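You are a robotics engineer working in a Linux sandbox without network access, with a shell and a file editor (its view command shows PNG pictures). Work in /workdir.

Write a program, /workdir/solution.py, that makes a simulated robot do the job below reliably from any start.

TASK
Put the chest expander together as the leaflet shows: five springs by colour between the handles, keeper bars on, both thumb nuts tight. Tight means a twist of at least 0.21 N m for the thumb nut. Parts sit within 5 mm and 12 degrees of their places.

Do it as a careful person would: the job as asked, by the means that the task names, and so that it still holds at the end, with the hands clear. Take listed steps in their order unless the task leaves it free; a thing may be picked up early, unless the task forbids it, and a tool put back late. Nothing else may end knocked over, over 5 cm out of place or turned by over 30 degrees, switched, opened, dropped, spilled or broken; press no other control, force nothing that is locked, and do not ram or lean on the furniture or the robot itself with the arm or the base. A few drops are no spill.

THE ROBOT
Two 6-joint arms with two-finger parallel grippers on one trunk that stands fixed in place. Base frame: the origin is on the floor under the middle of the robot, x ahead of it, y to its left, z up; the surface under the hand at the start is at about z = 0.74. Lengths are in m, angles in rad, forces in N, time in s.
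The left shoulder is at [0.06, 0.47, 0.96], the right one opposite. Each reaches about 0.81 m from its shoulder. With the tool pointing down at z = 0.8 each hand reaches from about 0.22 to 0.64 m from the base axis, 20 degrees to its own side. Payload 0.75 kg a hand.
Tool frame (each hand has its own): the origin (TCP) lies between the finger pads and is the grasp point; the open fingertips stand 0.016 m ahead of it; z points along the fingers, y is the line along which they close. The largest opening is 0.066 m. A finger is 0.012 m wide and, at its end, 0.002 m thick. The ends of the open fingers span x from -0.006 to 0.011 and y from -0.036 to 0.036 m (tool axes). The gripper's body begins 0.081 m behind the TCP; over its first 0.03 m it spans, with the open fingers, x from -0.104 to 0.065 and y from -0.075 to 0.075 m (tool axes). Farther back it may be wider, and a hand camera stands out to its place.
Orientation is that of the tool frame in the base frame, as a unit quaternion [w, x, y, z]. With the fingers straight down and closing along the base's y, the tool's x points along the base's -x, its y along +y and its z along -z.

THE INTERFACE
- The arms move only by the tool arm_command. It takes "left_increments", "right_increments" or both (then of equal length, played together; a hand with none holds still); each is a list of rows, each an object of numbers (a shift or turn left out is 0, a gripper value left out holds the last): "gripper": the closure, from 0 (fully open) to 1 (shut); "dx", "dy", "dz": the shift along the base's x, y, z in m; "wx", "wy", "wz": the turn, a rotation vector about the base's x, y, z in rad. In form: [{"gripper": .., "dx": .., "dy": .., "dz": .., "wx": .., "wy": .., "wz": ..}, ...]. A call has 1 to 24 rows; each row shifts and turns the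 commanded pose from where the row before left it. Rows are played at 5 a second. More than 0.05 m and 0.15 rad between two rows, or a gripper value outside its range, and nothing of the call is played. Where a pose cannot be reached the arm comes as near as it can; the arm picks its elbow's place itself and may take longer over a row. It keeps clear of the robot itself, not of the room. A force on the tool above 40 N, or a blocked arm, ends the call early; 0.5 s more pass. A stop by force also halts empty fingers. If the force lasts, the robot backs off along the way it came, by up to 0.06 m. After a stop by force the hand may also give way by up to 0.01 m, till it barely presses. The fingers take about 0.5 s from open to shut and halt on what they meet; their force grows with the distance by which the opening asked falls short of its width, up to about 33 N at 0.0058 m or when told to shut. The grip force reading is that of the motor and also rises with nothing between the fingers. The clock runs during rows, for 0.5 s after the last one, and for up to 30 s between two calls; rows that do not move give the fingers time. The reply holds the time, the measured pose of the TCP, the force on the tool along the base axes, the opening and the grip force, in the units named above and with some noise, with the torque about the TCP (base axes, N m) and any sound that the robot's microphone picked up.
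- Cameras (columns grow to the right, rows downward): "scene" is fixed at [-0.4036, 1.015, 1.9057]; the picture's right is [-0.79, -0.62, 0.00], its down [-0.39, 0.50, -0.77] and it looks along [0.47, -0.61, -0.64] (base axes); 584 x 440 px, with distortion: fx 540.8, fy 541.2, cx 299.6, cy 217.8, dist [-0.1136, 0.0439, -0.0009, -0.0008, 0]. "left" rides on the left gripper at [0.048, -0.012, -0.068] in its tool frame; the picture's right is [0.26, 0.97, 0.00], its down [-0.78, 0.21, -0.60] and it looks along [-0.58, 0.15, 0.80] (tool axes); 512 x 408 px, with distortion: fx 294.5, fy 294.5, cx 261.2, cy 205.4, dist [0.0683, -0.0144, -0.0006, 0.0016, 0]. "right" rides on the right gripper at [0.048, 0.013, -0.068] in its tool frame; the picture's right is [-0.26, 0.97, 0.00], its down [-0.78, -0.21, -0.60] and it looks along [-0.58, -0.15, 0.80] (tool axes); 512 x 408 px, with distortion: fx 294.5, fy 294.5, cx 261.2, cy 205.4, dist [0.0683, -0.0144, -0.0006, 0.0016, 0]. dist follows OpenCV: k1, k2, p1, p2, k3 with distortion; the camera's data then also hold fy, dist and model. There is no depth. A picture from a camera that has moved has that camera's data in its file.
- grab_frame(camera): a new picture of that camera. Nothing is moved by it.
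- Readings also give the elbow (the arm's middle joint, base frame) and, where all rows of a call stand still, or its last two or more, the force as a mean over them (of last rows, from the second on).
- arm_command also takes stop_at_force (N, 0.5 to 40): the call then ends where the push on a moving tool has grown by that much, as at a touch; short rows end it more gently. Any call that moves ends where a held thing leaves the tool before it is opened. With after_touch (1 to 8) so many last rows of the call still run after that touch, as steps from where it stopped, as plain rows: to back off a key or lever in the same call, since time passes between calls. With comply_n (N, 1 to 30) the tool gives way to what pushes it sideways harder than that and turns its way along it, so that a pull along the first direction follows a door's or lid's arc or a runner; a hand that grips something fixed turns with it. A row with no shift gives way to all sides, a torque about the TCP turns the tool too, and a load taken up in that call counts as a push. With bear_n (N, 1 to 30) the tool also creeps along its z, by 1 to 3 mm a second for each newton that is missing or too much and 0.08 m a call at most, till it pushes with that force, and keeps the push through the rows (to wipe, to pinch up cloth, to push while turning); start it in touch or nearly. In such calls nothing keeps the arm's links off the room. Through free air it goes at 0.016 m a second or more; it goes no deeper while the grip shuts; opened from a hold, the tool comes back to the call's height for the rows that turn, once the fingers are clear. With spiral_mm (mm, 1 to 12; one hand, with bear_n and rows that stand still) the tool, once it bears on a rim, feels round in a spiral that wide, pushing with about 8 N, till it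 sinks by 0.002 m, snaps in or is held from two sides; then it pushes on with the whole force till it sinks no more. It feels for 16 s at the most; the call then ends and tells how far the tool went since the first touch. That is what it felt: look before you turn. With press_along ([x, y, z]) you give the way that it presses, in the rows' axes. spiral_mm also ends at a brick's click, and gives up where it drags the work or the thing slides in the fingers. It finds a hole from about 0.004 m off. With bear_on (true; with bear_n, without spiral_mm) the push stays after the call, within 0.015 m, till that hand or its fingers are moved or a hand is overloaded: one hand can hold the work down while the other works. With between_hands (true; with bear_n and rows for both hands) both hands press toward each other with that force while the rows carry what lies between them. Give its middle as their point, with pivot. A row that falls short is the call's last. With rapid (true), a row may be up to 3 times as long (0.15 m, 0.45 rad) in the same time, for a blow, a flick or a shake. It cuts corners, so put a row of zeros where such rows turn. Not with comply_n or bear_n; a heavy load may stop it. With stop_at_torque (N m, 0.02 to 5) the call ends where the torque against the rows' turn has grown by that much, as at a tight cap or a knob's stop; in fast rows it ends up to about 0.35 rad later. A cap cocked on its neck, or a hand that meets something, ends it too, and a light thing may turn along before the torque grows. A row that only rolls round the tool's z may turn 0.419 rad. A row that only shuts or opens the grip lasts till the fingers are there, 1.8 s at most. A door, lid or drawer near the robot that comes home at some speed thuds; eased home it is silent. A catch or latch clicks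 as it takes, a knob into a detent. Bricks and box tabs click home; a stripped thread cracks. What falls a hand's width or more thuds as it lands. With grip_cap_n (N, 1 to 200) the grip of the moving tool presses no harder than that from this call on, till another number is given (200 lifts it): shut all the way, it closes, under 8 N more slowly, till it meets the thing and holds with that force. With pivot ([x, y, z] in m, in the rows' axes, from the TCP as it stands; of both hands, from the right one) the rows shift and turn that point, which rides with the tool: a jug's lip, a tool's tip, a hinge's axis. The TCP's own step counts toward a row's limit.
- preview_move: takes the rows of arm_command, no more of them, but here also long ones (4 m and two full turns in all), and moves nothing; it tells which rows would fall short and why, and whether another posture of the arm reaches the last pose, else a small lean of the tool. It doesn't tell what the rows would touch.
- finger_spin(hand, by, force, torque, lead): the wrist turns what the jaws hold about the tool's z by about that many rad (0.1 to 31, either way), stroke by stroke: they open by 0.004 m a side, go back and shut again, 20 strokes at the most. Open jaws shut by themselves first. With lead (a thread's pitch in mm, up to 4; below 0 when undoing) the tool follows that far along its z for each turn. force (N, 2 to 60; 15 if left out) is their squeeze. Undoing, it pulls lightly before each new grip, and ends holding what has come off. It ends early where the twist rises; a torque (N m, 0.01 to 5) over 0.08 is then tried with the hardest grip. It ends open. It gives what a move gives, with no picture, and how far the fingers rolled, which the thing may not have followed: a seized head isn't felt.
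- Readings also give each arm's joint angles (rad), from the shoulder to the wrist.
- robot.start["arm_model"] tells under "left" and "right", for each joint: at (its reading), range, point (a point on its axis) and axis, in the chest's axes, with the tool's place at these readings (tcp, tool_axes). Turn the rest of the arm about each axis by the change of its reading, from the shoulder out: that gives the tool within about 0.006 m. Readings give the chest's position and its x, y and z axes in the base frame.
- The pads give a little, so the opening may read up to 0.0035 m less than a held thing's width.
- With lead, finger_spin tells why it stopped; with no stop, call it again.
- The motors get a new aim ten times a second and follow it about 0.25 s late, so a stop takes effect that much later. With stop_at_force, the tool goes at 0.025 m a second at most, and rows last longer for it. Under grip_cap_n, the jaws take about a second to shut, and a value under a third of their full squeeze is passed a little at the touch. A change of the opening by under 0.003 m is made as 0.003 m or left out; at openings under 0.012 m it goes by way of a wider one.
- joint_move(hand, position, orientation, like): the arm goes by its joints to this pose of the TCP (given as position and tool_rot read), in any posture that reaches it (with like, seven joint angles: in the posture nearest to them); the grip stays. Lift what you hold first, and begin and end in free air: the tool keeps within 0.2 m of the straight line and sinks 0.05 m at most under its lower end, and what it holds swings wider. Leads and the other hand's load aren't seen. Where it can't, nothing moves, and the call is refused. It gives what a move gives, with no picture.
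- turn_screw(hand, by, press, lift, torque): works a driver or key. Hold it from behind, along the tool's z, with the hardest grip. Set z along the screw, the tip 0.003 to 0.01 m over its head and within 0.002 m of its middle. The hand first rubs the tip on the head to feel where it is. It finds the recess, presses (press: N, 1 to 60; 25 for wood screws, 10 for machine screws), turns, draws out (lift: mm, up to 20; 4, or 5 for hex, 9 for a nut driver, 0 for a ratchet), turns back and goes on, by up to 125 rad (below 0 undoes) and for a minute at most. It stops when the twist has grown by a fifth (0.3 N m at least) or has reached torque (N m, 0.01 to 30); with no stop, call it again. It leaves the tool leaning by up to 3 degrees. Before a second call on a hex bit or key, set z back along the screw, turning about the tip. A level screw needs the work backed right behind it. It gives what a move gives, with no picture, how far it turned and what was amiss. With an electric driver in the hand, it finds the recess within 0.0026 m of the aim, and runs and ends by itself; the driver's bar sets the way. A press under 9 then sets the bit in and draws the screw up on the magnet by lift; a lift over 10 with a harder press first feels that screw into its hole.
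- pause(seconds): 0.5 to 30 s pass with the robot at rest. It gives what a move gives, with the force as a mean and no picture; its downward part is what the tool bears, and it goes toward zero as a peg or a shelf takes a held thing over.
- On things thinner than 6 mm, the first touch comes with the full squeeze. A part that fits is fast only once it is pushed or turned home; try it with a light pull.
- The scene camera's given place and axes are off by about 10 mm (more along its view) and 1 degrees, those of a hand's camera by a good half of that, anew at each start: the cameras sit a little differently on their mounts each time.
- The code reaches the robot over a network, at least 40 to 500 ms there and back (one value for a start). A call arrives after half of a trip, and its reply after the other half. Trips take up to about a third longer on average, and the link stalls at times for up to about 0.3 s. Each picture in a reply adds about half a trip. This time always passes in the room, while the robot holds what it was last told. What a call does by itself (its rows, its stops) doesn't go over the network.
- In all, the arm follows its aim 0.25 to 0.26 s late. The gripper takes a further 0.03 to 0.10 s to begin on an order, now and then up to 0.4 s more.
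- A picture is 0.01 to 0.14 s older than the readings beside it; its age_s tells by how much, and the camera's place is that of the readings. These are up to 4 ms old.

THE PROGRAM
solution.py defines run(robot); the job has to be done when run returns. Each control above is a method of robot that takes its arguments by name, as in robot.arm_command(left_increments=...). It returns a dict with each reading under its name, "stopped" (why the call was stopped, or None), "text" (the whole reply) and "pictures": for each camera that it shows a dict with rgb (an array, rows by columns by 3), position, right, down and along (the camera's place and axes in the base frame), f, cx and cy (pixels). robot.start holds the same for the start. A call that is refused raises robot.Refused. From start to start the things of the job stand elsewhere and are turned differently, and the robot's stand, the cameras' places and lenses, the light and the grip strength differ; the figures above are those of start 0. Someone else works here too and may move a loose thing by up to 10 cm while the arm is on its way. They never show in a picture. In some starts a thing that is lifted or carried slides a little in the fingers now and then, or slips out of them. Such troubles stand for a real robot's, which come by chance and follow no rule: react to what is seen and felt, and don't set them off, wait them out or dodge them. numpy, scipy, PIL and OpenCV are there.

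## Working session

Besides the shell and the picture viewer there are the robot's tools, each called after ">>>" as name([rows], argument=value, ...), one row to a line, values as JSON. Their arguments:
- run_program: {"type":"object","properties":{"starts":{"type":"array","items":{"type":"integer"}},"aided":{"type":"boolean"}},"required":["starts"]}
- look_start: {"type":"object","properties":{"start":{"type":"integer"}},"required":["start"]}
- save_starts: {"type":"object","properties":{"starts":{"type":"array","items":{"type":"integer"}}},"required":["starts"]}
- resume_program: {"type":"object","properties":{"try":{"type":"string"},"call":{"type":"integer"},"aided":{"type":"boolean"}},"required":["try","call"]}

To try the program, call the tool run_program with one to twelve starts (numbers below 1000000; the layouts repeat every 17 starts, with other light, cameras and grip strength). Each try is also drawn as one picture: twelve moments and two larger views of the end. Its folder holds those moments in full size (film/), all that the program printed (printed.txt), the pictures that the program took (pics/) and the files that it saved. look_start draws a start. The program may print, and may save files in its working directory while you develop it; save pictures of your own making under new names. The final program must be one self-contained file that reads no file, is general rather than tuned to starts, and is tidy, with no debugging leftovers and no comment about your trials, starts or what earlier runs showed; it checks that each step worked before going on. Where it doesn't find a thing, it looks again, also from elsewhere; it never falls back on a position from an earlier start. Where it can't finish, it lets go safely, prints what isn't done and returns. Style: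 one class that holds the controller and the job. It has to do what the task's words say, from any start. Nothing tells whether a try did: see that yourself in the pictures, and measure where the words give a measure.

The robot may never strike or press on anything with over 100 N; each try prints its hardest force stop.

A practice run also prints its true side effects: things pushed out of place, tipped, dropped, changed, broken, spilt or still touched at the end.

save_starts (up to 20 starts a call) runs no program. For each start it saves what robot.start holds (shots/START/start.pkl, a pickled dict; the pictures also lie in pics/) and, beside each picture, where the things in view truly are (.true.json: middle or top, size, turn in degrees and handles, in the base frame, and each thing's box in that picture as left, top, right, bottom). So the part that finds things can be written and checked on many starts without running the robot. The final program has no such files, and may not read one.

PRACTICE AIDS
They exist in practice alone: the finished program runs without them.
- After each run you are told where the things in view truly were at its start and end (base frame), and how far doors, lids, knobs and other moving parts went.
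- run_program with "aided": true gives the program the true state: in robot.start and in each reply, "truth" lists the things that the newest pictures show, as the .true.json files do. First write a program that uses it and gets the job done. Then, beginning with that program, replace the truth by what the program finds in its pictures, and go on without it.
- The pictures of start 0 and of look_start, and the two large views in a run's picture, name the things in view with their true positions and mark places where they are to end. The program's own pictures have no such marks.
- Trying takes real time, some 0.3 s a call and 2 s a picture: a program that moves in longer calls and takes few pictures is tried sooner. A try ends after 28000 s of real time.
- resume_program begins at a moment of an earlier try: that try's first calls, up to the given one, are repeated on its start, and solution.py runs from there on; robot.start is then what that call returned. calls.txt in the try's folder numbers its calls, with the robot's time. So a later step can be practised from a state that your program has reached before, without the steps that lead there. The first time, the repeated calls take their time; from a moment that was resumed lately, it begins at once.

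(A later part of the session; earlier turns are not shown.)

>>> run_program(starts=[336,337,338,339,340,341,342,343,344,345,346,352])

```text
start 336: the program ran to its end; ended at 1864 s after 1250 calls; force stops 0; side effects: none; picture: runs/047_start336/film.png
truly, at the start (base frame, m): expander handle middle [0.555, 0.175, 0.756], turned -97.0 degrees; expander handle middle [0.52, 0.345, 0.764], turned 90.0 degrees; yellow expander spring middle [0.597, -0.282, 0.759], turned 1.0 degrees; blue expander spring middle [0.597, -0.24, 0.759], turned 1.0 degrees; red expander spring middle [0.6, -0.408, 0.759], turned 1.0 degrees; blue expander spring middle [0.599, -0.366, 0.759], turned 1.0 degrees; yellow expander spring middle [0.598, -0.324, 0.759], turned 1.0 degrees; keeper bar middle [0.64, 0.38, 0.752], turned 0.0 degrees; keeper bar middle [0.695, 0.38, 0.752], turned 0.0 degrees; thumb nut middle [0.48, 0.452, 0.755], turned -90.0 degrees; thumb nut middle [0.546, 0.462, 0.755], turned 145.0 degrees; expander parts board middle [0.58, 0.38, 0.744], turned -90.0 degrees
truly, at the end (base frame, m): expander handle middle [0.461, 0.185, 0.756], turned -91.0 degrees; expander handle middle [0.454, -0.141, 0.756], turned 89.0 degrees; yellow expander spring middle [0.514, 0.02, 0.751], turned 89.0 degrees; blue expander spring middle [0.485, 0.02, 0.751], turned 89.0 degrees; red expander spring middle [0.457, 0.021, 0.751], turned 89.0 degrees; blue expander spring middle [0.429, 0.021, 0.751], turned 89.0 degrees; yellow expander spring middle [0.402, 0.021, 0.751], turned 89.0 degrees; keeper bar middle [0.455, -0.099, 0.757], turned -91.0 degrees; keeper bar middle [0.459, 0.141, 0.757], turned 89.0 degrees; thumb nut middle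 [0.455, -0.098, 0.769], turned 170.0 degrees; thumb nut middle [0.46, 0.142, 0.769], turned -23.0 degrees; expander parts board middle [0.58, 0.38, 0.744], turned -90.0 degrees; expander spring board middle [0.598, -0.324, 0.749], turned -89.0 degrees
Next: the first handle
Next: the second handle
Next: the second handle
Next: fetching the right keeper bar
Trouble: stopped in row 4 (left hand): the held thing left the tool; the commanded pose is now the measured one
Next: fetching the right keeper bar
Next: fetching the right keeper bar
Next: fetching the right thumb nut
Next: fetching the right thumb nut
Next: fetching the left keeper bar
Next: spring 3 (red spring)
Next: spring 2 (blue spring)
Next: spring 4 (blue spring)
Next: spring 1 (yellow spring)
Next: spring 5 (yellow spring)
Next: the left keeper bar
Next: the right keeper bar
Trouble: stopped in row 4 (right hand): the held thing left the tool; the commanded pose is now the measured one
Next: the right keeper bar
Next: putting on the left thumb nut
Next: running down the left thumb nut
Next: tightening the left thumb nut
The left thumb nut has taken a twist of 0.37 N m.
Next: putting on the right thumb nut
Next: running down the right thumb nut
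Next: tightening the right thumb nut
The right thumb nut has taken a twist of 0.37 N m.
The chest expander is put together.

start 337: the program ran to its end; ended at 1667 s after 1162 calls; force stops 0; side effects: none; picture: runs/047_start337/film.png
truly, at the start (base frame, m): expander handle middle [0.492, 0.22, 0.756], turned -148.0 degrees; expander handle middle [0.42, 0.395, 0.764], turned 90.0 degrees; yellow expander spring middle [0.488, -0.23, 0.759], turned -13.0 degrees; blue expander spring middle [0.497, -0.189, 0.759], turned -13.0 degrees; red expander spring middle [0.458, -0.353, 0.759], turned -13.0 degrees; blue expander spring middle [0.468, -0.312, 0.759], turned -13.0 degrees; yellow expander spring middle [0.478, -0.271, 0.759], turned -13.0 degrees; keeper bar middle [0.54, 0.43, 0.752], turned 0.0 degrees; keeper bar middle [0.604, 0.44, 0.752], turned -158.0 degrees; thumb nut middle [0.38, 0.502, 0.755], turned -90.0 degrees; thumb nut middle [0.455, 0.502, 0.755], turned -90.0 degrees; expander spring board middle [0.478, -0.271, 0.749], turned -103.0 degrees
truly, at the end (base frame, m): expander handle middle [0.365, 0.256, 0.757], turned -92.0 degrees; expander handle middle [0.354, -0.07, 0.756], turned 88.0 degrees; yellow expander spring middle [0.304, 0.094, 0.751], turned 88.0 degrees; blue expander spring middle [0.388, 0.091, 0.751], turned 88.0 degrees; red expander spring middle [0.36, 0.092, 0.751], turned 88.0 degrees; blue expander spring middle [0.332, 0.093, 0.751], turned 88.0 degrees; yellow expander spring middle [0.416, 0.09, 0.751], turned 88.0 degrees; keeper bar middle [0.355, -0.027, 0.757], turned 88.0 degrees; keeper bar middle [0.364, 0.213, 0.757], turned -92.0 degrees; thumb nut middle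 [0.356, -0.027, 0.769], turned -166.0 degrees; thumb nut middle [0.364, 0.213, 0.769], turned -145.0 degrees; expander parts board middle [0.48, 0.43, 0.744], turned -90.0 degrees; expander spring board middle [0.478, -0.271, 0.749], turned -104.0 degrees
Next: the first handle
Next: the second handle
Next: the second handle
Next: fetching the right keeper bar
Next: fetching the right keeper bar
Next: fetching the right thumb nut
Next: fetching the right thumb nut
Next: spring 3 (red spring)
Next: spring 2 (blue spring)
Next: spring 4 (blue spring)
Next: spring 1 (yellow spring)
Next: spring 5 (yellow spring)
Next: the left keeper bar
Next: the right keeper bar
Next: putting on the left thumb nut
Next: running down the left thumb nut
Next: tightening the left thumb nut
The left thumb nut has taken a twist of 0.36 N m.
Next: putting on the right thumb nut
Next: running down the right thumb nut
Next: tightening the right thumb nut
The right thumb nut has taken a twist of 0.38 N m.
The chest expander is put together.

start 338: the program ran to its end; ended at 1700 s after 1267 calls; force stops 0; side effects: none; picture: runs/047_start338/film.png
truly, at the start (base frame, m): expander handle middle [0.435, 0.221, 0.756], turned -93.0 degrees; expander handle middle [0.428, 0.404, 0.764], turned 86.0 degrees; yellow expander spring middle [0.494, -0.235, 0.759], turned -20.0 degrees; blue expander spring middle [0.508, -0.195, 0.759], turned -20.0 degrees; red expander spring middle [0.451, -0.353, 0.759], turned -20.0 degrees; blue expander spring middle [0.466, -0.314, 0.759], turned -20.0 degrees; yellow expander spring middle [0.48, -0.274, 0.759], turned -20.0 degrees; keeper bar middle [0.55, 0.431, 0.752], turned -4.0 degrees; keeper bar middle [0.605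, 0.428, 0.752], turned -4.0 degrees; thumb nut middle [0.395, 0.514, 0.755], turned -94.0 degrees; thumb nut middle [0.47, 0.509, 0.755], turned -94.0 degrees; expander spring board middle [0.48, -0.274, 0.749], turned -110.0 degrees; expander parts board middle [0.49, 0.435, 0.744], turned -94.0 degrees
truly, at the end (base frame, m): expander handle middle [0.364, 0.26, 0.757], turned -92.0 degrees; expander handle middle [0.353, -0.066, 0.756], turned 88.0 degrees; yellow expander spring middle [0.303, 0.097, 0.751], turned 88.0 degrees; blue expander spring middle [0.331, 0.096, 0.751], turned 88.0 degrees; red expander spring middle [0.359, 0.095, 0.751], turned 88.0 degrees; blue expander spring middle [0.387, 0.095, 0.751], turned 88.0 degrees; yellow expander spring middle [0.415, 0.094, 0.751], turned 88.0 degrees; keeper bar middle [0.354, -0.024, 0.757], turned 88.0 degrees; keeper bar middle [0.363, 0.217, 0.757], turned 88.0 degrees; thumb nut middle [0.355, -0.023, 0.769], turned 130.0 degrees; thumb nut middle [0.363, 0.217, 0.769], turned -156.0 degrees; expander parts board middle [0.49, 0.435, 0.744], turned -94.0 degrees; expander spring board middle [0.48, -0.274, 0.749], turned -110.0 degrees
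Next: the first handle
Next: the second handle
Next: the second handle
Next: the second handle
Next: fetching the right keeper bar
Next: fetching the right keeper bar
Next: fetching the right thumb nut
Next: fetching the right thumb nut
Next: spring 3 (red spring)
Next: spring 2 (blue spring)
Next: spring 4 (blue spring)
Next: spring 1 (yellow spring)
Next: spring 5 (yellow spring)
Next: the left keeper bar
Next: the right keeper bar
Next: putting on the left thumb nut
Next: running down the left thumb nut
Next: tightening the left thumb nut
The left thumb nut has taken a twist of 0.37 N m.
Next: putting on the right thumb nut
Next: running down the right thumb nut
Next: tightening the right thumb nut
The right thumb nut has taken a twist of 0.38 N m.
The chest expander is put together.

start 339: the program ran to its end; ended at 1844 s after 1357 calls; force stops 0; side effects: none; picture: runs/047_start339/film.png
truly, at the start (base frame, m): expander handle middle [0.561, 0.233, 0.756], turned -99.0 degrees; expander handle middle [0.476, 0.414, 0.764], turned 87.0 degrees; yellow expander spring middle [0.562, -0.226, 0.759], turned -12.0 degrees; blue expander spring middle [0.57, -0.185, 0.759], turned -12.0 degrees; red expander spring middle [0.536, -0.35, 0.759], turned -12.0 degrees; blue expander spring middle [0.545, -0.308, 0.759], turned -12.0 degrees; yellow expander spring middle [0.553, -0.267, 0.759], turned -12.0 degrees; keeper bar middle [0.598, 0.443, 0.752], turned -3.0 degrees; keeper bar middle [0.652, 0.44, 0.752], turned -3.0 degrees; thumb nut middle [0.434, 0.517, 0.755], turned 53.0 degrees; thumb nut middle [0.516, 0.519, 0.755], turned -93.0 degrees; expander parts board middle [0.538, 0.446, 0.744], turned -93.0 degrees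; expander spring board middle [0.553, -0.267, 0.749], turned -102.0 degrees
truly, at the end (base frame, m): expander handle middle [0.412, 0.256, 0.756], turned -92.0 degrees; expander handle middle [0.399, -0.07, 0.756], turned 87.0 degrees; yellow expander spring middle [0.462, 0.09, 0.751], turned 88.0 degrees; blue expander spring middle [0.435, 0.091, 0.751], turned 88.0 degrees; red expander spring middle [0.406, 0.092, 0.751], turned 88.0 degrees; blue expander spring middle [0.378, 0.093, 0.751], turned 88.0 degrees; yellow expander spring middle [0.35, 0.094, 0.751], turned 88.0 degrees; keeper bar middle [0.402, -0.028, 0.757], turned 87.0 degrees; keeper bar middle [0.411, 0.213, 0.757], turned 88.0 degrees; thumb nut middle [0.401, -0.027, 0.769], turned -33.0 degrees; thumb nut middle [0.41, 0.213, 0.769], turned -147.0 degrees; expander parts board middle [0.538, 0.446, 0.744], turned -93.0 degrees; expander spring board middle [0.553, -0.267, 0.749], turned -102.0 degrees; massage ball middle [0.105, -0.735, 0.776], turned 90.0 degrees
Next: the first handle
Next: the second handle
Next: the second handle
Next: fetching the right keeper bar
Next: fetching the right keeper bar
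Trouble: the right hand cannot reach [ 0.47 -0.42  0.77]
Next: fetching the right keeper bar
Next: fetching the right keeper bar
Next: fetching the right thumb nut
Next: fetching the right thumb nut
Next: spring 3 (red spring)
Next: spring 2 (blue spring)
Next: spring 4 (blue spring)
Next: spring 1 (yellow spring)
Next: spring 5 (yellow spring)
Next: the left keeper bar
Trouble: the fingers do not get to it
Next: the left keeper bar
Next: the right keeper bar
Next: putting on the left thumb nut
Next: running down the left thumb nut
Next: tightening the left thumb nut
The left thumb nut has taken a twist of 0.39 N m.
Next: putting on the right thumb nut
Next: running down the right thumb nut
Next: tightening the right thumb nut
The right thumb nut has taken a twist of 0.39 N m.
The chest expander is put together.

start 340: the program ran to its end; ended at 1703 s after 1129 calls; force stops 0; side effects: none; picture: runs/047_start340/film.png
truly, at the start (base frame, m): expander handle middle [0.5, 0.074, 0.756], turned -95.0 degrees; expander handle middle [0.44, 0.247, 0.764], turned 82.0 degrees; yellow expander spring middle [0.476, -0.382, 0.759], turned -8.0 degrees; blue expander spring middle [0.482, -0.341, 0.759], turned -8.0 degrees; red expander spring middle [0.458, -0.507, 0.759], turned -8.0 degrees; blue expander spring middle [0.464, -0.465, 0.759], turned -8.0 degrees; yellow expander spring middle [0.47, -0.424, 0.759], turned -8.0 degrees; keeper bar middle [0.548, 0.274, 0.752], turned -4.0 degrees; keeper bar middle [0.603, 0.271, 0.752], turned -4.0 degrees; thumb nut middle [0.394, 0.358, 0.755], turned -94.0 degrees; thumb nut middle [0.475, 0.368, 0.755], turned -136.0 degrees; expander parts board middle [0.488, 0.279, 0.744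], turned -94.0 degrees; expander spring board middle [0.47, -0.424, 0.749], turned -98.0 degrees
truly, at the end (base frame, m): expander handle middle [0.378, 0.096, 0.757], turned -92.0 degrees; expander handle middle [0.363, -0.23, 0.756], turned 87.0 degrees; yellow expander spring middle [0.426, -0.071, 0.751], turned 87.0 degrees; blue expander spring middle [0.342, -0.067, 0.751], turned 87.0 degrees; red expander spring middle [0.37, -0.069, 0.751], turned 87.0 degrees; blue expander spring middle [0.398, -0.07, 0.751], turned 87.0 degrees; yellow expander spring middle [0.314, -0.066, 0.751], turned 87.0 degrees; keeper bar middle [0.364, -0.187, 0.757], turned 87.0 degrees; keeper bar middle [0.376, 0.052, 0.757], turned 87.0 degrees; thumb nut middle [0.365, -0.187, 0.769], turned 155.0 degrees; thumb nut middle [0.376, 0.053, 0.769], turned 139.0 degrees; expander spring board middle [0.47, -0.424, 0.749], turned -98.0 degrees; expander parts board middle [0.488, 0.279, 0.744], turned -94.0 degrees
Next: the first handle
Trouble: it is not where it was
Next: the first handle
Next: the second handle
Next: the second handle
Next: fetching the right keeper bar
Next: fetching the right keeper bar
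Next: fetching the right thumb nut
Next: fetching the right thumb nut
Next: spring 3 (red spring)
Next: spring 2 (blue spring)
Next: spring 4 (blue spring)
Next: spring 1 (yellow spring)
Next: spring 5 (yellow spring)
Next: the left keeper bar
Next: the right keeper bar
Next: putting on the left thumb nut
Next: running down the left thumb nut
Next: tightening the left thumb nut
The left thumb nut has taken a twist of 0.35 N m.
Next: putting on the right thumb nut
Next: running down the right thumb nut
Next: tightening the right thumb nut
The right thumb nut has taken a twist of 0.39 N m.
The chest expander is put together.

start 341: the program ran to its end; ended at 1749 s after 1184 calls; force stops 0; side effects: none; picture: runs/047_start341/film.png
truly, at the start (base frame, m): expander handle middle [0.56, 0.216, 0.756], turned -99.0 degrees; expander handle middle [0.47, 0.398, 0.764], turned 89.0 degrees; yellow expander spring middle [0.524, -0.228, 0.759], turned 0.0 degrees; blue expander spring middle [0.524, -0.186, 0.759], turned 0.0 degrees; red expander spring middle [0.524, -0.354, 0.759], turned 0.0 degrees; blue expander spring middle [0.524, -0.312, 0.759], turned 0.0 degrees; yellow expander spring middle [0.524, -0.27, 0.759], turned 0.0 degrees; keeper bar middle [0.59, 0.431, 0.752], turned -1.0 degrees; keeper bar middle [0.645, 0.43, 0.752], turned -1.0 degrees; thumb nut middle [0.444, 0.504, 0.755], turned 43.0 degrees; thumb nut middle [0.496, 0.499, 0.755], turned -58.0 degrees; expander spring board middle [0.524, -0.27, 0.749], turned -90.0 degrees
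truly, at the end (base frame, m): expander handle middle [0.409, 0.241, 0.757], turned -91.0 degrees; expander handle middle [0.403, -0.085, 0.756], turned 89.0 degrees; yellow expander spring middle [0.35, 0.078, 0.751], turned 89.0 degrees; blue expander spring middle [0.435, 0.076, 0.751], turned 89.0 degrees; red expander spring middle [0.406, 0.077, 0.751], turned 89.0 degrees; blue expander spring middle [0.378, 0.077, 0.751], turned 89.0 degrees; yellow expander spring middle [0.462, 0.075, 0.751], turned 89.0 degrees; keeper bar middle [0.404, -0.042, 0.757], turned -91.0 degrees; keeper bar middle [0.408, 0.198, 0.757], turned 88.0 degrees; thumb nut middle [0.403, -0.042, 0.769], turned -31.0 degrees; thumb nut middle [0.408, 0.198, 0.769], turned -122.0 degrees; expander parts board middle [0.53, 0.432, 0.744], turned -91.0 degrees; expander spring board middle [0.524, -0.27, 0.749], turned -90.0 degrees; massage ball middle [0.105, -0.735, 0.776], turned 90.0 degrees
Next: the first handle
Next: the second handle
Trouble: it has been moved
Next: the second handle
Next: the second handle
Next: fetching the right keeper bar
Next: fetching the right keeper bar
Next: fetching the right thumb nut
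Next: fetching the right thumb nut
Next: spring 3 (red spring)
Next: spring 2 (blue spring)
Next: spring 4 (blue spring)
Next: spring 1 (yellow spring)
Next: spring 5 (yellow spring)
Next: the left keeper bar
Next: the right keeper bar
Next: putting on the left thumb nut
Next: running down the left thumb nut
Next: tightening the left thumb nut
The left thumb nut has taken a twist of 0.35 N m.
Next: putting on the right thumb nut
Next: running down the right thumb nut
Next: tightening the right thumb nut
The right thumb nut has taken a twist of 0.36 N m.
The chest expander is put together.

start 342: the program ran to its end; ended at 1653 s after 1158 calls; force stops 0; side effects: none; picture: runs/047_start342/film.png
truly, at the start (base frame, m): expander handle middle [0.535, 0.179, 0.756], turned -81.0 degrees; expander handle middle [0.485, 0.354, 0.764], turned 91.0 degrees; yellow expander spring middle [0.513, -0.278, 0.759], turned 7.0 degrees; blue expander spring middle [0.509, -0.236, 0.759], turned 7.0 degrees; red expander spring middle [0.528, -0.403, 0.759], turned 7.0 degrees; blue expander spring middle [0.523, -0.362, 0.759], turned 7.0 degrees; yellow expander spring middle [0.518, -0.32, 0.759], turned 7.0 degrees; keeper bar middle [0.605, 0.39, 0.752], turned 1.0 degrees; keeper bar middle [0.66, 0.391, 0.752], turned 1.0 degrees; thumb nut middle [0.444, 0.461, 0.755], turned -89.0 degrees; thumb nut middle [0.519, 0.461, 0.755], turned -89.0 degrees; expander spring board middle [0.518, -0.32, 0.749], turned -83.0 degrees; expander parts board middle [0.545, 0.39, 0.744], turned -89.0 degrees
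truly, at the end (base frame, m): expander handle middle [0.41, 0.188, 0.756], turned -91.0 degrees; expander handle middle [0.401, -0.138, 0.756], turned 88.0 degrees; yellow expander spring middle [0.35, 0.025, 0.751], turned 88.0 degrees; blue expander spring middle [0.433, 0.023, 0.751], turned 88.0 degrees; red expander spring middle [0.406, 0.023, 0.751], turned 88.0 degrees; blue expander spring middle [0.378, 0.024, 0.751], turned 88.0 degrees; yellow expander spring middle [0.461, 0.022, 0.751], turned 89.0 degrees; keeper bar middle [0.402, -0.096, 0.757], turned -92.0 degrees; keeper bar middle [0.41, 0.144, 0.757], turned 88.0 degrees; thumb nut middle [0.402, -0.095, 0.769], turned -167.0 degrees; thumb nut middle [0.409, 0.145, 0.769], turned -133.0 degrees; expander parts board middle [0.545, 0.39, 0.744], turned -89.0 degrees; expander spring board middle [0.518, -0.32, 0.749], turned -83.0 degrees
Next: the first handle
Next: the second handle
Next: the second handle
Next: fetching the right keeper bar
Next: fetching the right keeper bar
Next: fetching the right thumb nut
Next: fetching the right thumb nut
Next: fetching the left keeper bar
Next: spring 3 (red spring)
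Next: spring 2 (blue spring)
Next: spring 4 (blue spring)
Trouble: stopped in row 7 (right hand): the held thing left the tool; the commanded pose is now the measured one
Next: spring 4 (blue spring)
Next: spring 1 (yellow spring)
Next: spring 5 (yellow spring)
Next: the left keeper bar
Next: the right keeper bar
Next: putting on the left thumb nut
Next: running down the left thumb nut
Next: tightening the left thumb nut
The left thumb nut has taken a twist of 0.32 N m.
Next: putting on the right thumb nut
Next: running down the right thumb nut
Next: tightening the right thumb nut
The right thumb nut has taken a twist of 0.34 N m.
The chest expander is put together.

start 343: the program ran to its end; ended at 1493 s after 1114 calls; force stops 0; side effects: none; picture: runs/047_start343/film.png
truly, at the start (base frame, m): expander handle middle [0.464, 0.078, 0.756], turned -83.0 degrees; expander handle middle [0.365, 0.246, 0.764], turned 89.0 degrees; yellow expander spring middle [0.461, -0.386, 0.759], turned -4.0 degrees; blue expander spring middle [0.464, -0.344, 0.759], turned -4.0 degrees; red expander spring middle [0.469, -0.531, 0.755], turned 171.0 degrees; blue expander spring middle [0.455, -0.47, 0.759], turned -4.0 degrees; yellow expander spring middle [0.458, -0.428, 0.759], turned -4.0 degrees; keeper bar middle [0.485, 0.279, 0.752], turned -1.0 degrees; keeper bar middle [0.54, 0.279, 0.752], turned -1.0 degrees; thumb nut middle [0.326, 0.353, 0.755], turned -91.0 degrees; thumb nut middle [0.401, 0.352, 0.755], turned -91.0 degrees; expander spring board middle [0.458, -0.428, 0.749], turned -94.0 degrees; expander parts board middle [0.425, 0.28, 0.744], turned -91.0 degrees; expander leaflet middle [0.719, -0.052, 0.873],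 turned -86.0 degrees
truly, at the end (base frame, m): expander handle middle [0.323, 0.088, 0.756], turned -91.0 degrees; expander handle middle [0.318, -0.237, 0.756], turned 90.0 degrees; yellow expander spring middle [0.376, -0.076, 0.751], turned 89.0 degrees; blue expander spring middle [0.349, -0.076, 0.751], turned 89.0 degrees; red expander spring middle [0.321, -0.076, 0.751], turned -91.0 degrees; blue expander spring middle [0.293, -0.076, 0.751], turned 89.0 degrees; yellow expander spring middle [0.265, -0.076, 0.751], turned 89.0 degrees; keeper bar middle [0.318, -0.195, 0.757], turned 89.0 degrees; keeper bar middle [0.323, 0.045, 0.757], turned 89.0 degrees; thumb nut middle [0.319, -0.194, 0.769], turned 153.0 degrees; thumb nut middle [0.323, 0.045, 0.769], turned -170.0 degrees; expander spring board middle [0.458, -0.428, 0.749], turned -94.0 degrees; expander parts board middle [0.425, 0.28, 0.744], turned -91.0 degrees
Next: the first handle
Next: the second handle
Next: the second handle
Next: fetching the right keeper bar
Next: fetching the right keeper bar
Next: fetching the right thumb nut
Next: fetching the right thumb nut
Next: spring 3 (red spring)
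Next: spring 2 (blue spring)
Next: spring 4 (blue spring)
Next: spring 1 (yellow spring)
Next: spring 5 (yellow spring)
Next: the left keeper bar
Next: the right keeper bar
Next: putting on the left thumb nut
Next: running down the left thumb nut
Next: tightening the left thumb nut
The left thumb nut has taken a twist of 0.38 N m.
Next: putting on the right thumb nut
Next: running down the right thumb nut
Next: tightening the right thumb nut
The right thumb nut has taken a twist of 0.40 N m.
The chest expander is put together.

start 344: the program ran to its end; ended at 2395 s after 1544 calls; force stops 0; side effects: none; picture: runs/047_start344/film.png
truly, at the start (base frame, m): expander handle middle [0.496, 0.242, 0.756], turned -86.0 degrees; expander handle middle [0.424, 0.403, 0.764], turned 90.0 degrees; yellow expander spring middle [0.48, -0.214, 0.759], turned -9.0 degrees; blue expander spring middle [0.487, -0.172, 0.759], turned -9.0 degrees; red expander spring middle [0.462, -0.338, 0.759], turned -9.0 degrees; blue expander spring middle [0.468, -0.297, 0.759], turned -9.0 degrees; yellow expander spring middle [0.474, -0.255, 0.759], turned -9.0 degrees; keeper bar middle [0.544, 0.437, 0.752], turned 0.0 degrees; keeper bar middle [0.599, 0.437, 0.752], turned 0.0 degrees; thumb nut middle [0.384, 0.51, 0.755], turned -90.0 degrees; thumb nut middle [0.44, 0.512, 0.755], turned 123.0 degrees; expander parts board middle [0.484, 0.437, 0.744], turned -90.0 degrees; expander spring board middle [0.474, -0.255, 0.749], turned -99.0 degrees; expander leaflet middle [0.775, 0.06, 0.873], turned -90.0 degrees
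truly, at the end (base frame, m): expander handle middle [0.372, 0.252, 0.757], turned -91.0 degrees; expander handle middle [0.368, -0.074, 0.756], turned 89.0 degrees; yellow expander spring middle [0.314, 0.088, 0.751], turned 89.0 degrees; blue expander spring middle [0.399, 0.087, 0.751], turned 89.0 degrees; red expander spring middle [0.37, 0.087, 0.751], turned 89.0 degrees; blue expander spring middle [0.343, 0.087, 0.751], turned 89.0 degrees; yellow expander spring middle [0.426, 0.086, 0.751], turned 89.0 degrees; keeper bar middle [0.369, -0.032, 0.757], turned 89.0 degrees; keeper bar middle [0.372, 0.208, 0.757], turned 89.0 degrees; thumb nut middle [0.369, -0.031, 0.769], turned -170.0 degrees; thumb nut middle [0.372, 0.209, 0.769], turned 58.0 degrees; expander parts board middle [0.484, 0.437, 0.744], turned -90.0 degrees; expander spring board middle [0.474, -0.255, 0.749], turned -98.0 degrees
Next: the first handle
Next: the second handle
Next: the second handle
Next: fetching the right keeper bar
Next: fetching the right keeper bar
Next: fetching the right thumb nut
Next: fetching the right thumb nut
Next: spring 3 (red spring)
Next: spring 2 (blue spring)
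Next: spring 4 (blue spring)
Next: spring 1 (yellow spring)
Trouble: stopped in row 4 (right hand): the held thing left the tool; the commanded pose is now the measured one
Next: spring 1 (yellow spring)
Next: spring 5 (yellow spring)
Next: the left keeper bar
Next: the right keeper bar
Next: putting on the left thumb nut
Trouble: it is not where it was
Next: putting on the left thumb nut
Next: running down the left thumb nut
Next: tightening the left thumb nut
Trouble: the expander is out of square
Next: tightening the left thumb nut
The left thumb nut has taken a twist of 0.38 N m.
Next: putting on the right thumb nut
Next: running down the right thumb nut
Next: tightening the right thumb nut
The right thumb nut has taken a twist of 0.36 N m.
The chest expander is put together.

start 345: the program ran to its end; ended at 2098 s after 1302 calls; force stops 0; side effects: none; picture: runs/047_start345/film.png
truly, at the start (base frame, m): expander handle middle [0.422, 0.124, 0.756], turned -109.0 degrees; expander handle middle [0.37, 0.303, 0.764], turned 86.0 degrees; yellow expander spring middle [0.431, -0.322, 0.759], turned -6.0 degrees; blue expander spring middle [0.427, -0.27, 0.759], turned -11.0 degrees; red expander spring middle [0.418, -0.448, 0.759], turned -6.0 degrees; blue expander spring middle [0.423, -0.406, 0.759], turned -6.0 degrees; yellow expander spring middle [0.427, -0.364, 0.759], turned -6.0 degrees; keeper bar middle [0.493, 0.328, 0.752], turned -4.0 degrees; keeper bar middle [0.548, 0.324, 0.752], turned -4.0 degrees; thumb nut middle [0.339, 0.412, 0.755], turned -94.0 degrees; thumb nut middle [0.414, 0.407, 0.755], turned -94.0 degrees; expander parts board middle [0.433, 0.333, 0.744], turned -94.0 degrees; expander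 spring board middle [0.427, -0.364, 0.749], turned -96.0 degrees; expander leaflet middle [0.703, 0.003, 0.873], turned -89.0 degrees
truly, at the end (base frame, m): expander handle middle [0.306, 0.143, 0.757], turned -92.0 degrees; expander handle middle [0.294, -0.182, 0.756], turned 88.0 degrees; yellow expander spring middle [0.244, -0.019, 0.751], turned 88.0 degrees; blue expander spring middle [0.328, -0.022, 0.751], turned 88.0 degrees; red expander spring middle [0.3, -0.021, 0.751], turned 88.0 degrees; blue expander spring middle [0.272, -0.02, 0.751], turned 88.0 degrees; yellow expander spring middle [0.356, -0.023, 0.751], turned 88.0 degrees; keeper bar middle [0.296, -0.14, 0.757], turned -92.0 degrees; keeper bar middle [0.305, 0.1, 0.757], turned 87.0 degrees; thumb nut middle [0.296, -0.139, 0.769], turned -169.0 degrees; thumb nut middle [0.305, 0.1, 0.769], turned 155.0 degrees; expander spring board middle [0.427, -0.364, 0.749], turned -96.0 degrees; expander parts board middle [0.433, 0.333, 0.744], turned -94.0 degrees
Next: the first handle
Next: the second handle
Next: the second handle
Next: fetching the right keeper bar
Next: fetching the right keeper bar
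Next: fetching the right thumb nut
Next: fetching the right thumb nut
Next: spring 3 (red spring)
Next: spring 2 (blue spring)
Next: spring 4 (blue spring)
Next: spring 1 (yellow spring)
Next: spring 5 (yellow spring)
Next: the left keeper bar
Next: the right keeper bar
Trouble: it has been moved
Next: the right keeper bar
Next: putting on the left thumb nut
Next: running down the left thumb nut
Next: tightening the left thumb nut
Trouble: the expander is out of square
Next: tightening the left thumb nut
The left thumb nut has taken a twist of 0.37 N m.
Next: putting on the right thumb nut
Next: running down the right thumb nut
Next: tightening the right thumb nut
The right thumb nut has taken a twist of 0.33 N m.
The chest expander is put together.

start 346: the program ran to its end; ended at 1731 s after 1336 calls; force stops 0; side effects: none; picture: runs/047_start346/film.png
truly, at the start (base frame, m): expander handle middle [0.568, 0.187, 0.756], turned -92.0 degrees; expander handle middle [0.529, 0.347, 0.764], turned 90.0 degrees; yellow expander spring middle [0.56, -0.267, 0.759], turned 7.0 degrees; blue expander spring middle [0.555, -0.226, 0.759], turned 7.0 degrees; red expander spring middle [0.574, -0.393, 0.759], turned 7.0 degrees; blue expander spring middle [0.57, -0.351, 0.759], turned 7.0 degrees; yellow expander spring middle [0.565, -0.309, 0.759], turned 7.0 degrees; keeper bar middle [0.649, 0.382, 0.752], turned 0.0 degrees; keeper bar middle [0.704, 0.382, 0.752], turned 0.0 degrees; thumb nut middle [0.489, 0.454, 0.755], turned -90.0 degrees; thumb nut middle [0.574, 0.457, 0.755], turned -94.0 degrees; expander spring board middle [0.565, -0.309, 0.749], turned -83.0 degrees
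truly, at the end (base frame, m): expander handle middle [0.458, 0.189, 0.757], turned -91.0 degrees; expander handle middle [0.449, -0.137, 0.756], turned 89.0 degrees; yellow expander spring middle [0.51, 0.023, 0.751], turned 88.0 degrees; blue expander spring middle [0.482, 0.024, 0.751], turned 89.0 degrees; red expander spring middle [0.454, 0.025, 0.751], turned 88.0 degrees; blue expander spring middle [0.426, 0.025, 0.751], turned 88.0 degrees; yellow expander spring middle [0.398, 0.026, 0.751], turned 88.0 degrees; keeper bar middle [0.45, -0.095, 0.757], turned -92.0 degrees; keeper bar middle [0.457, 0.146, 0.757], turned 88.0 degrees; thumb nut middle [0.45, -0.094, 0.769], turned 145.0 degrees; thumb nut middle [0.457, 0.146, 0.769], turned -151.0 degrees; expander parts board middle [0.589, 0.382, 0.744], turned -90.0 degrees; expander spring board middle [0.565, -0.309, 0.749], turned -83.0 degrees
Next: the first handle
Next: the second handle
Next: the second handle
Next: fetching the right keeper bar
Next: fetching the right keeper bar
Next: fetching the right thumb nut
Next: fetching the right thumb nut
Next: fetching the left keeper bar
Trouble: a keeper bar cannot be made out
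Next: fetching the left keeper bar
Next: spring 3 (red spring)
Next: spring 2 (blue spring)
Next: spring 4 (blue spring)
Next: spring 1 (yellow spring)
Next: spring 5 (yellow spring)
Next: the left keeper bar
Next: the right keeper bar
Next: putting on the left thumb nut
Next: running down the left thumb nut
Next: tightening the left thumb nut
Trouble: the expander is out of square
Next: tightening the left thumb nut
The left thumb nut has taken a twist of 0.38 N m.
Next: putting on the right thumb nut
Next: running down the right thumb nut
Next: tightening the right thumb nut
The right thumb nut has taken a twist of 0.38 N m.
The chest expander is put together.

start 352: the program ran to its end; ended at 1837 s after 1157 calls; force stops 0; side effects: none; picture: runs/047_start352/film.png
truly, at the start (base frame, m): expander handle middle [0.415, 0.074, 0.756], turned -81.0 degrees; expander handle middle [0.376, 0.237, 0.764], turned -1.0 degrees; yellow expander spring middle [0.437, -0.373, 0.759], turned -15.0 degrees; blue expander spring middle [0.448, -0.333, 0.759], turned -15.0 degrees; red expander spring middle [0.394, -0.506, 0.759], turned 165.0 degrees; blue expander spring middle [0.415, -0.454, 0.759], turned -15.0 degrees; yellow expander spring middle [0.426, -0.414, 0.759], turned -15.0 degrees; keeper bar middle [0.499, 0.276, 0.752], turned 0.0 degrees; keeper bar middle [0.554, 0.276, 0.752], turned 0.0 degrees; thumb nut middle [0.338, 0.346, 0.755], turned -90.0 degrees; thumb nut middle [0.413, 0.347, 0.755], turned -90.0 degrees; expander spring board middle [0.426, -0.414, 0.749], turned -105.0 degrees; expander parts board middle [0.439, 0.275, 0.744], turned -90.0 degrees
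truly, at the end (base frame, m): expander handle middle [0.437, 0.097, 0.757], turned -90.0 degrees; expander handle middle [0.432, -0.229, 0.756], turned 89.0 degrees; yellow expander spring middle [0.49, -0.068, 0.751], turned 89.0 degrees; blue expander spring middle [0.463, -0.068, 0.751], turned 89.0 degrees; red expander spring middle [0.435, -0.067, 0.751], turned -91.0 degrees; blue expander spring middle [0.407, -0.067, 0.751], turned 89.0 degrees; yellow expander spring middle [0.379, -0.067, 0.751], turned 89.0 degrees; keeper bar middle [0.433, -0.187, 0.757], turned -91.0 degrees; keeper bar middle [0.436, 0.054, 0.757], turned 89.0 degrees; thumb nut middle [0.433, -0.186, 0.769], turned -178.0 degrees; thumb nut middle [0.436, 0.054, 0.769], turned -155.0 degrees; expander spring board middle [0.426, -0.414, 0.749], turned -105.0 degrees; expander parts board middle [0.439, 0.276, 0.744], turned -90.0 degrees
Next: the first handle
Next: the second handle
Next: the second handle
Next: fetching the right keeper bar
Next: fetching the right keeper bar
Next: fetching the right thumb nut
Next: fetching the right thumb nut
Next: spring 3 (red spring)
Next: spring 2 (blue spring)
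Next: spring 4 (blue spring)
Next: spring 1 (yellow spring)
Next: spring 5 (yellow spring)
Next: the left keeper bar
Next: the right keeper bar
Next: putting on the left thumb nut
Next: running down the left thumb nut
Next: tightening the left thumb nut
The left thumb nut has taken a twist of 0.38 N m.
Next: putting on the right thumb nut
Next: running down the right thumb nut
Next: tightening the right thumb nut
The right thumb nut has taken a twist of 0.44 N m.
The chest expander is put together.
```

View /workdir/runs/047_start344/film.png

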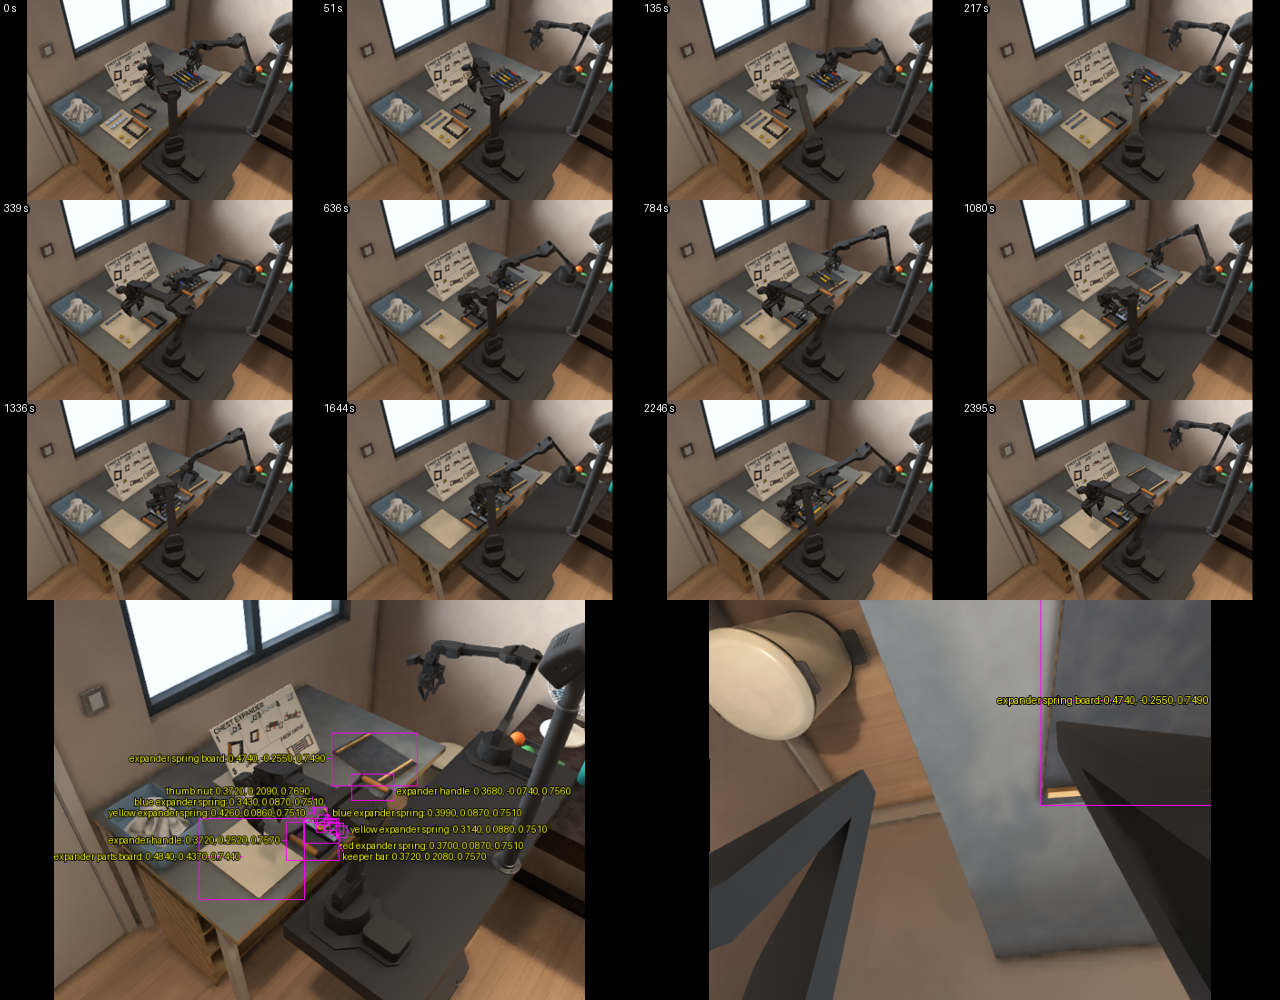

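```bash
cd /workdir; ls runs/047_start344 runs/047_start344/film; md5sum solution.py; grep -il "thud\|crack" runs/047_*/*.txt
```

```text
runs/047_start344:
calls.txt
film
film.png
pics
printed.txt
solution.py

runs/047_start344/film:
00_0s.png
01_51s.png
02_135s.png
03_217s.png
04_339s.png
05_636s.png
06_784s.png
07_1080s.png
08_1336s.png
09_1644s.png
10_2246s.png
11_2395s.png
bdf612e769bf72f6faa7735c2483c309  solution.py
```

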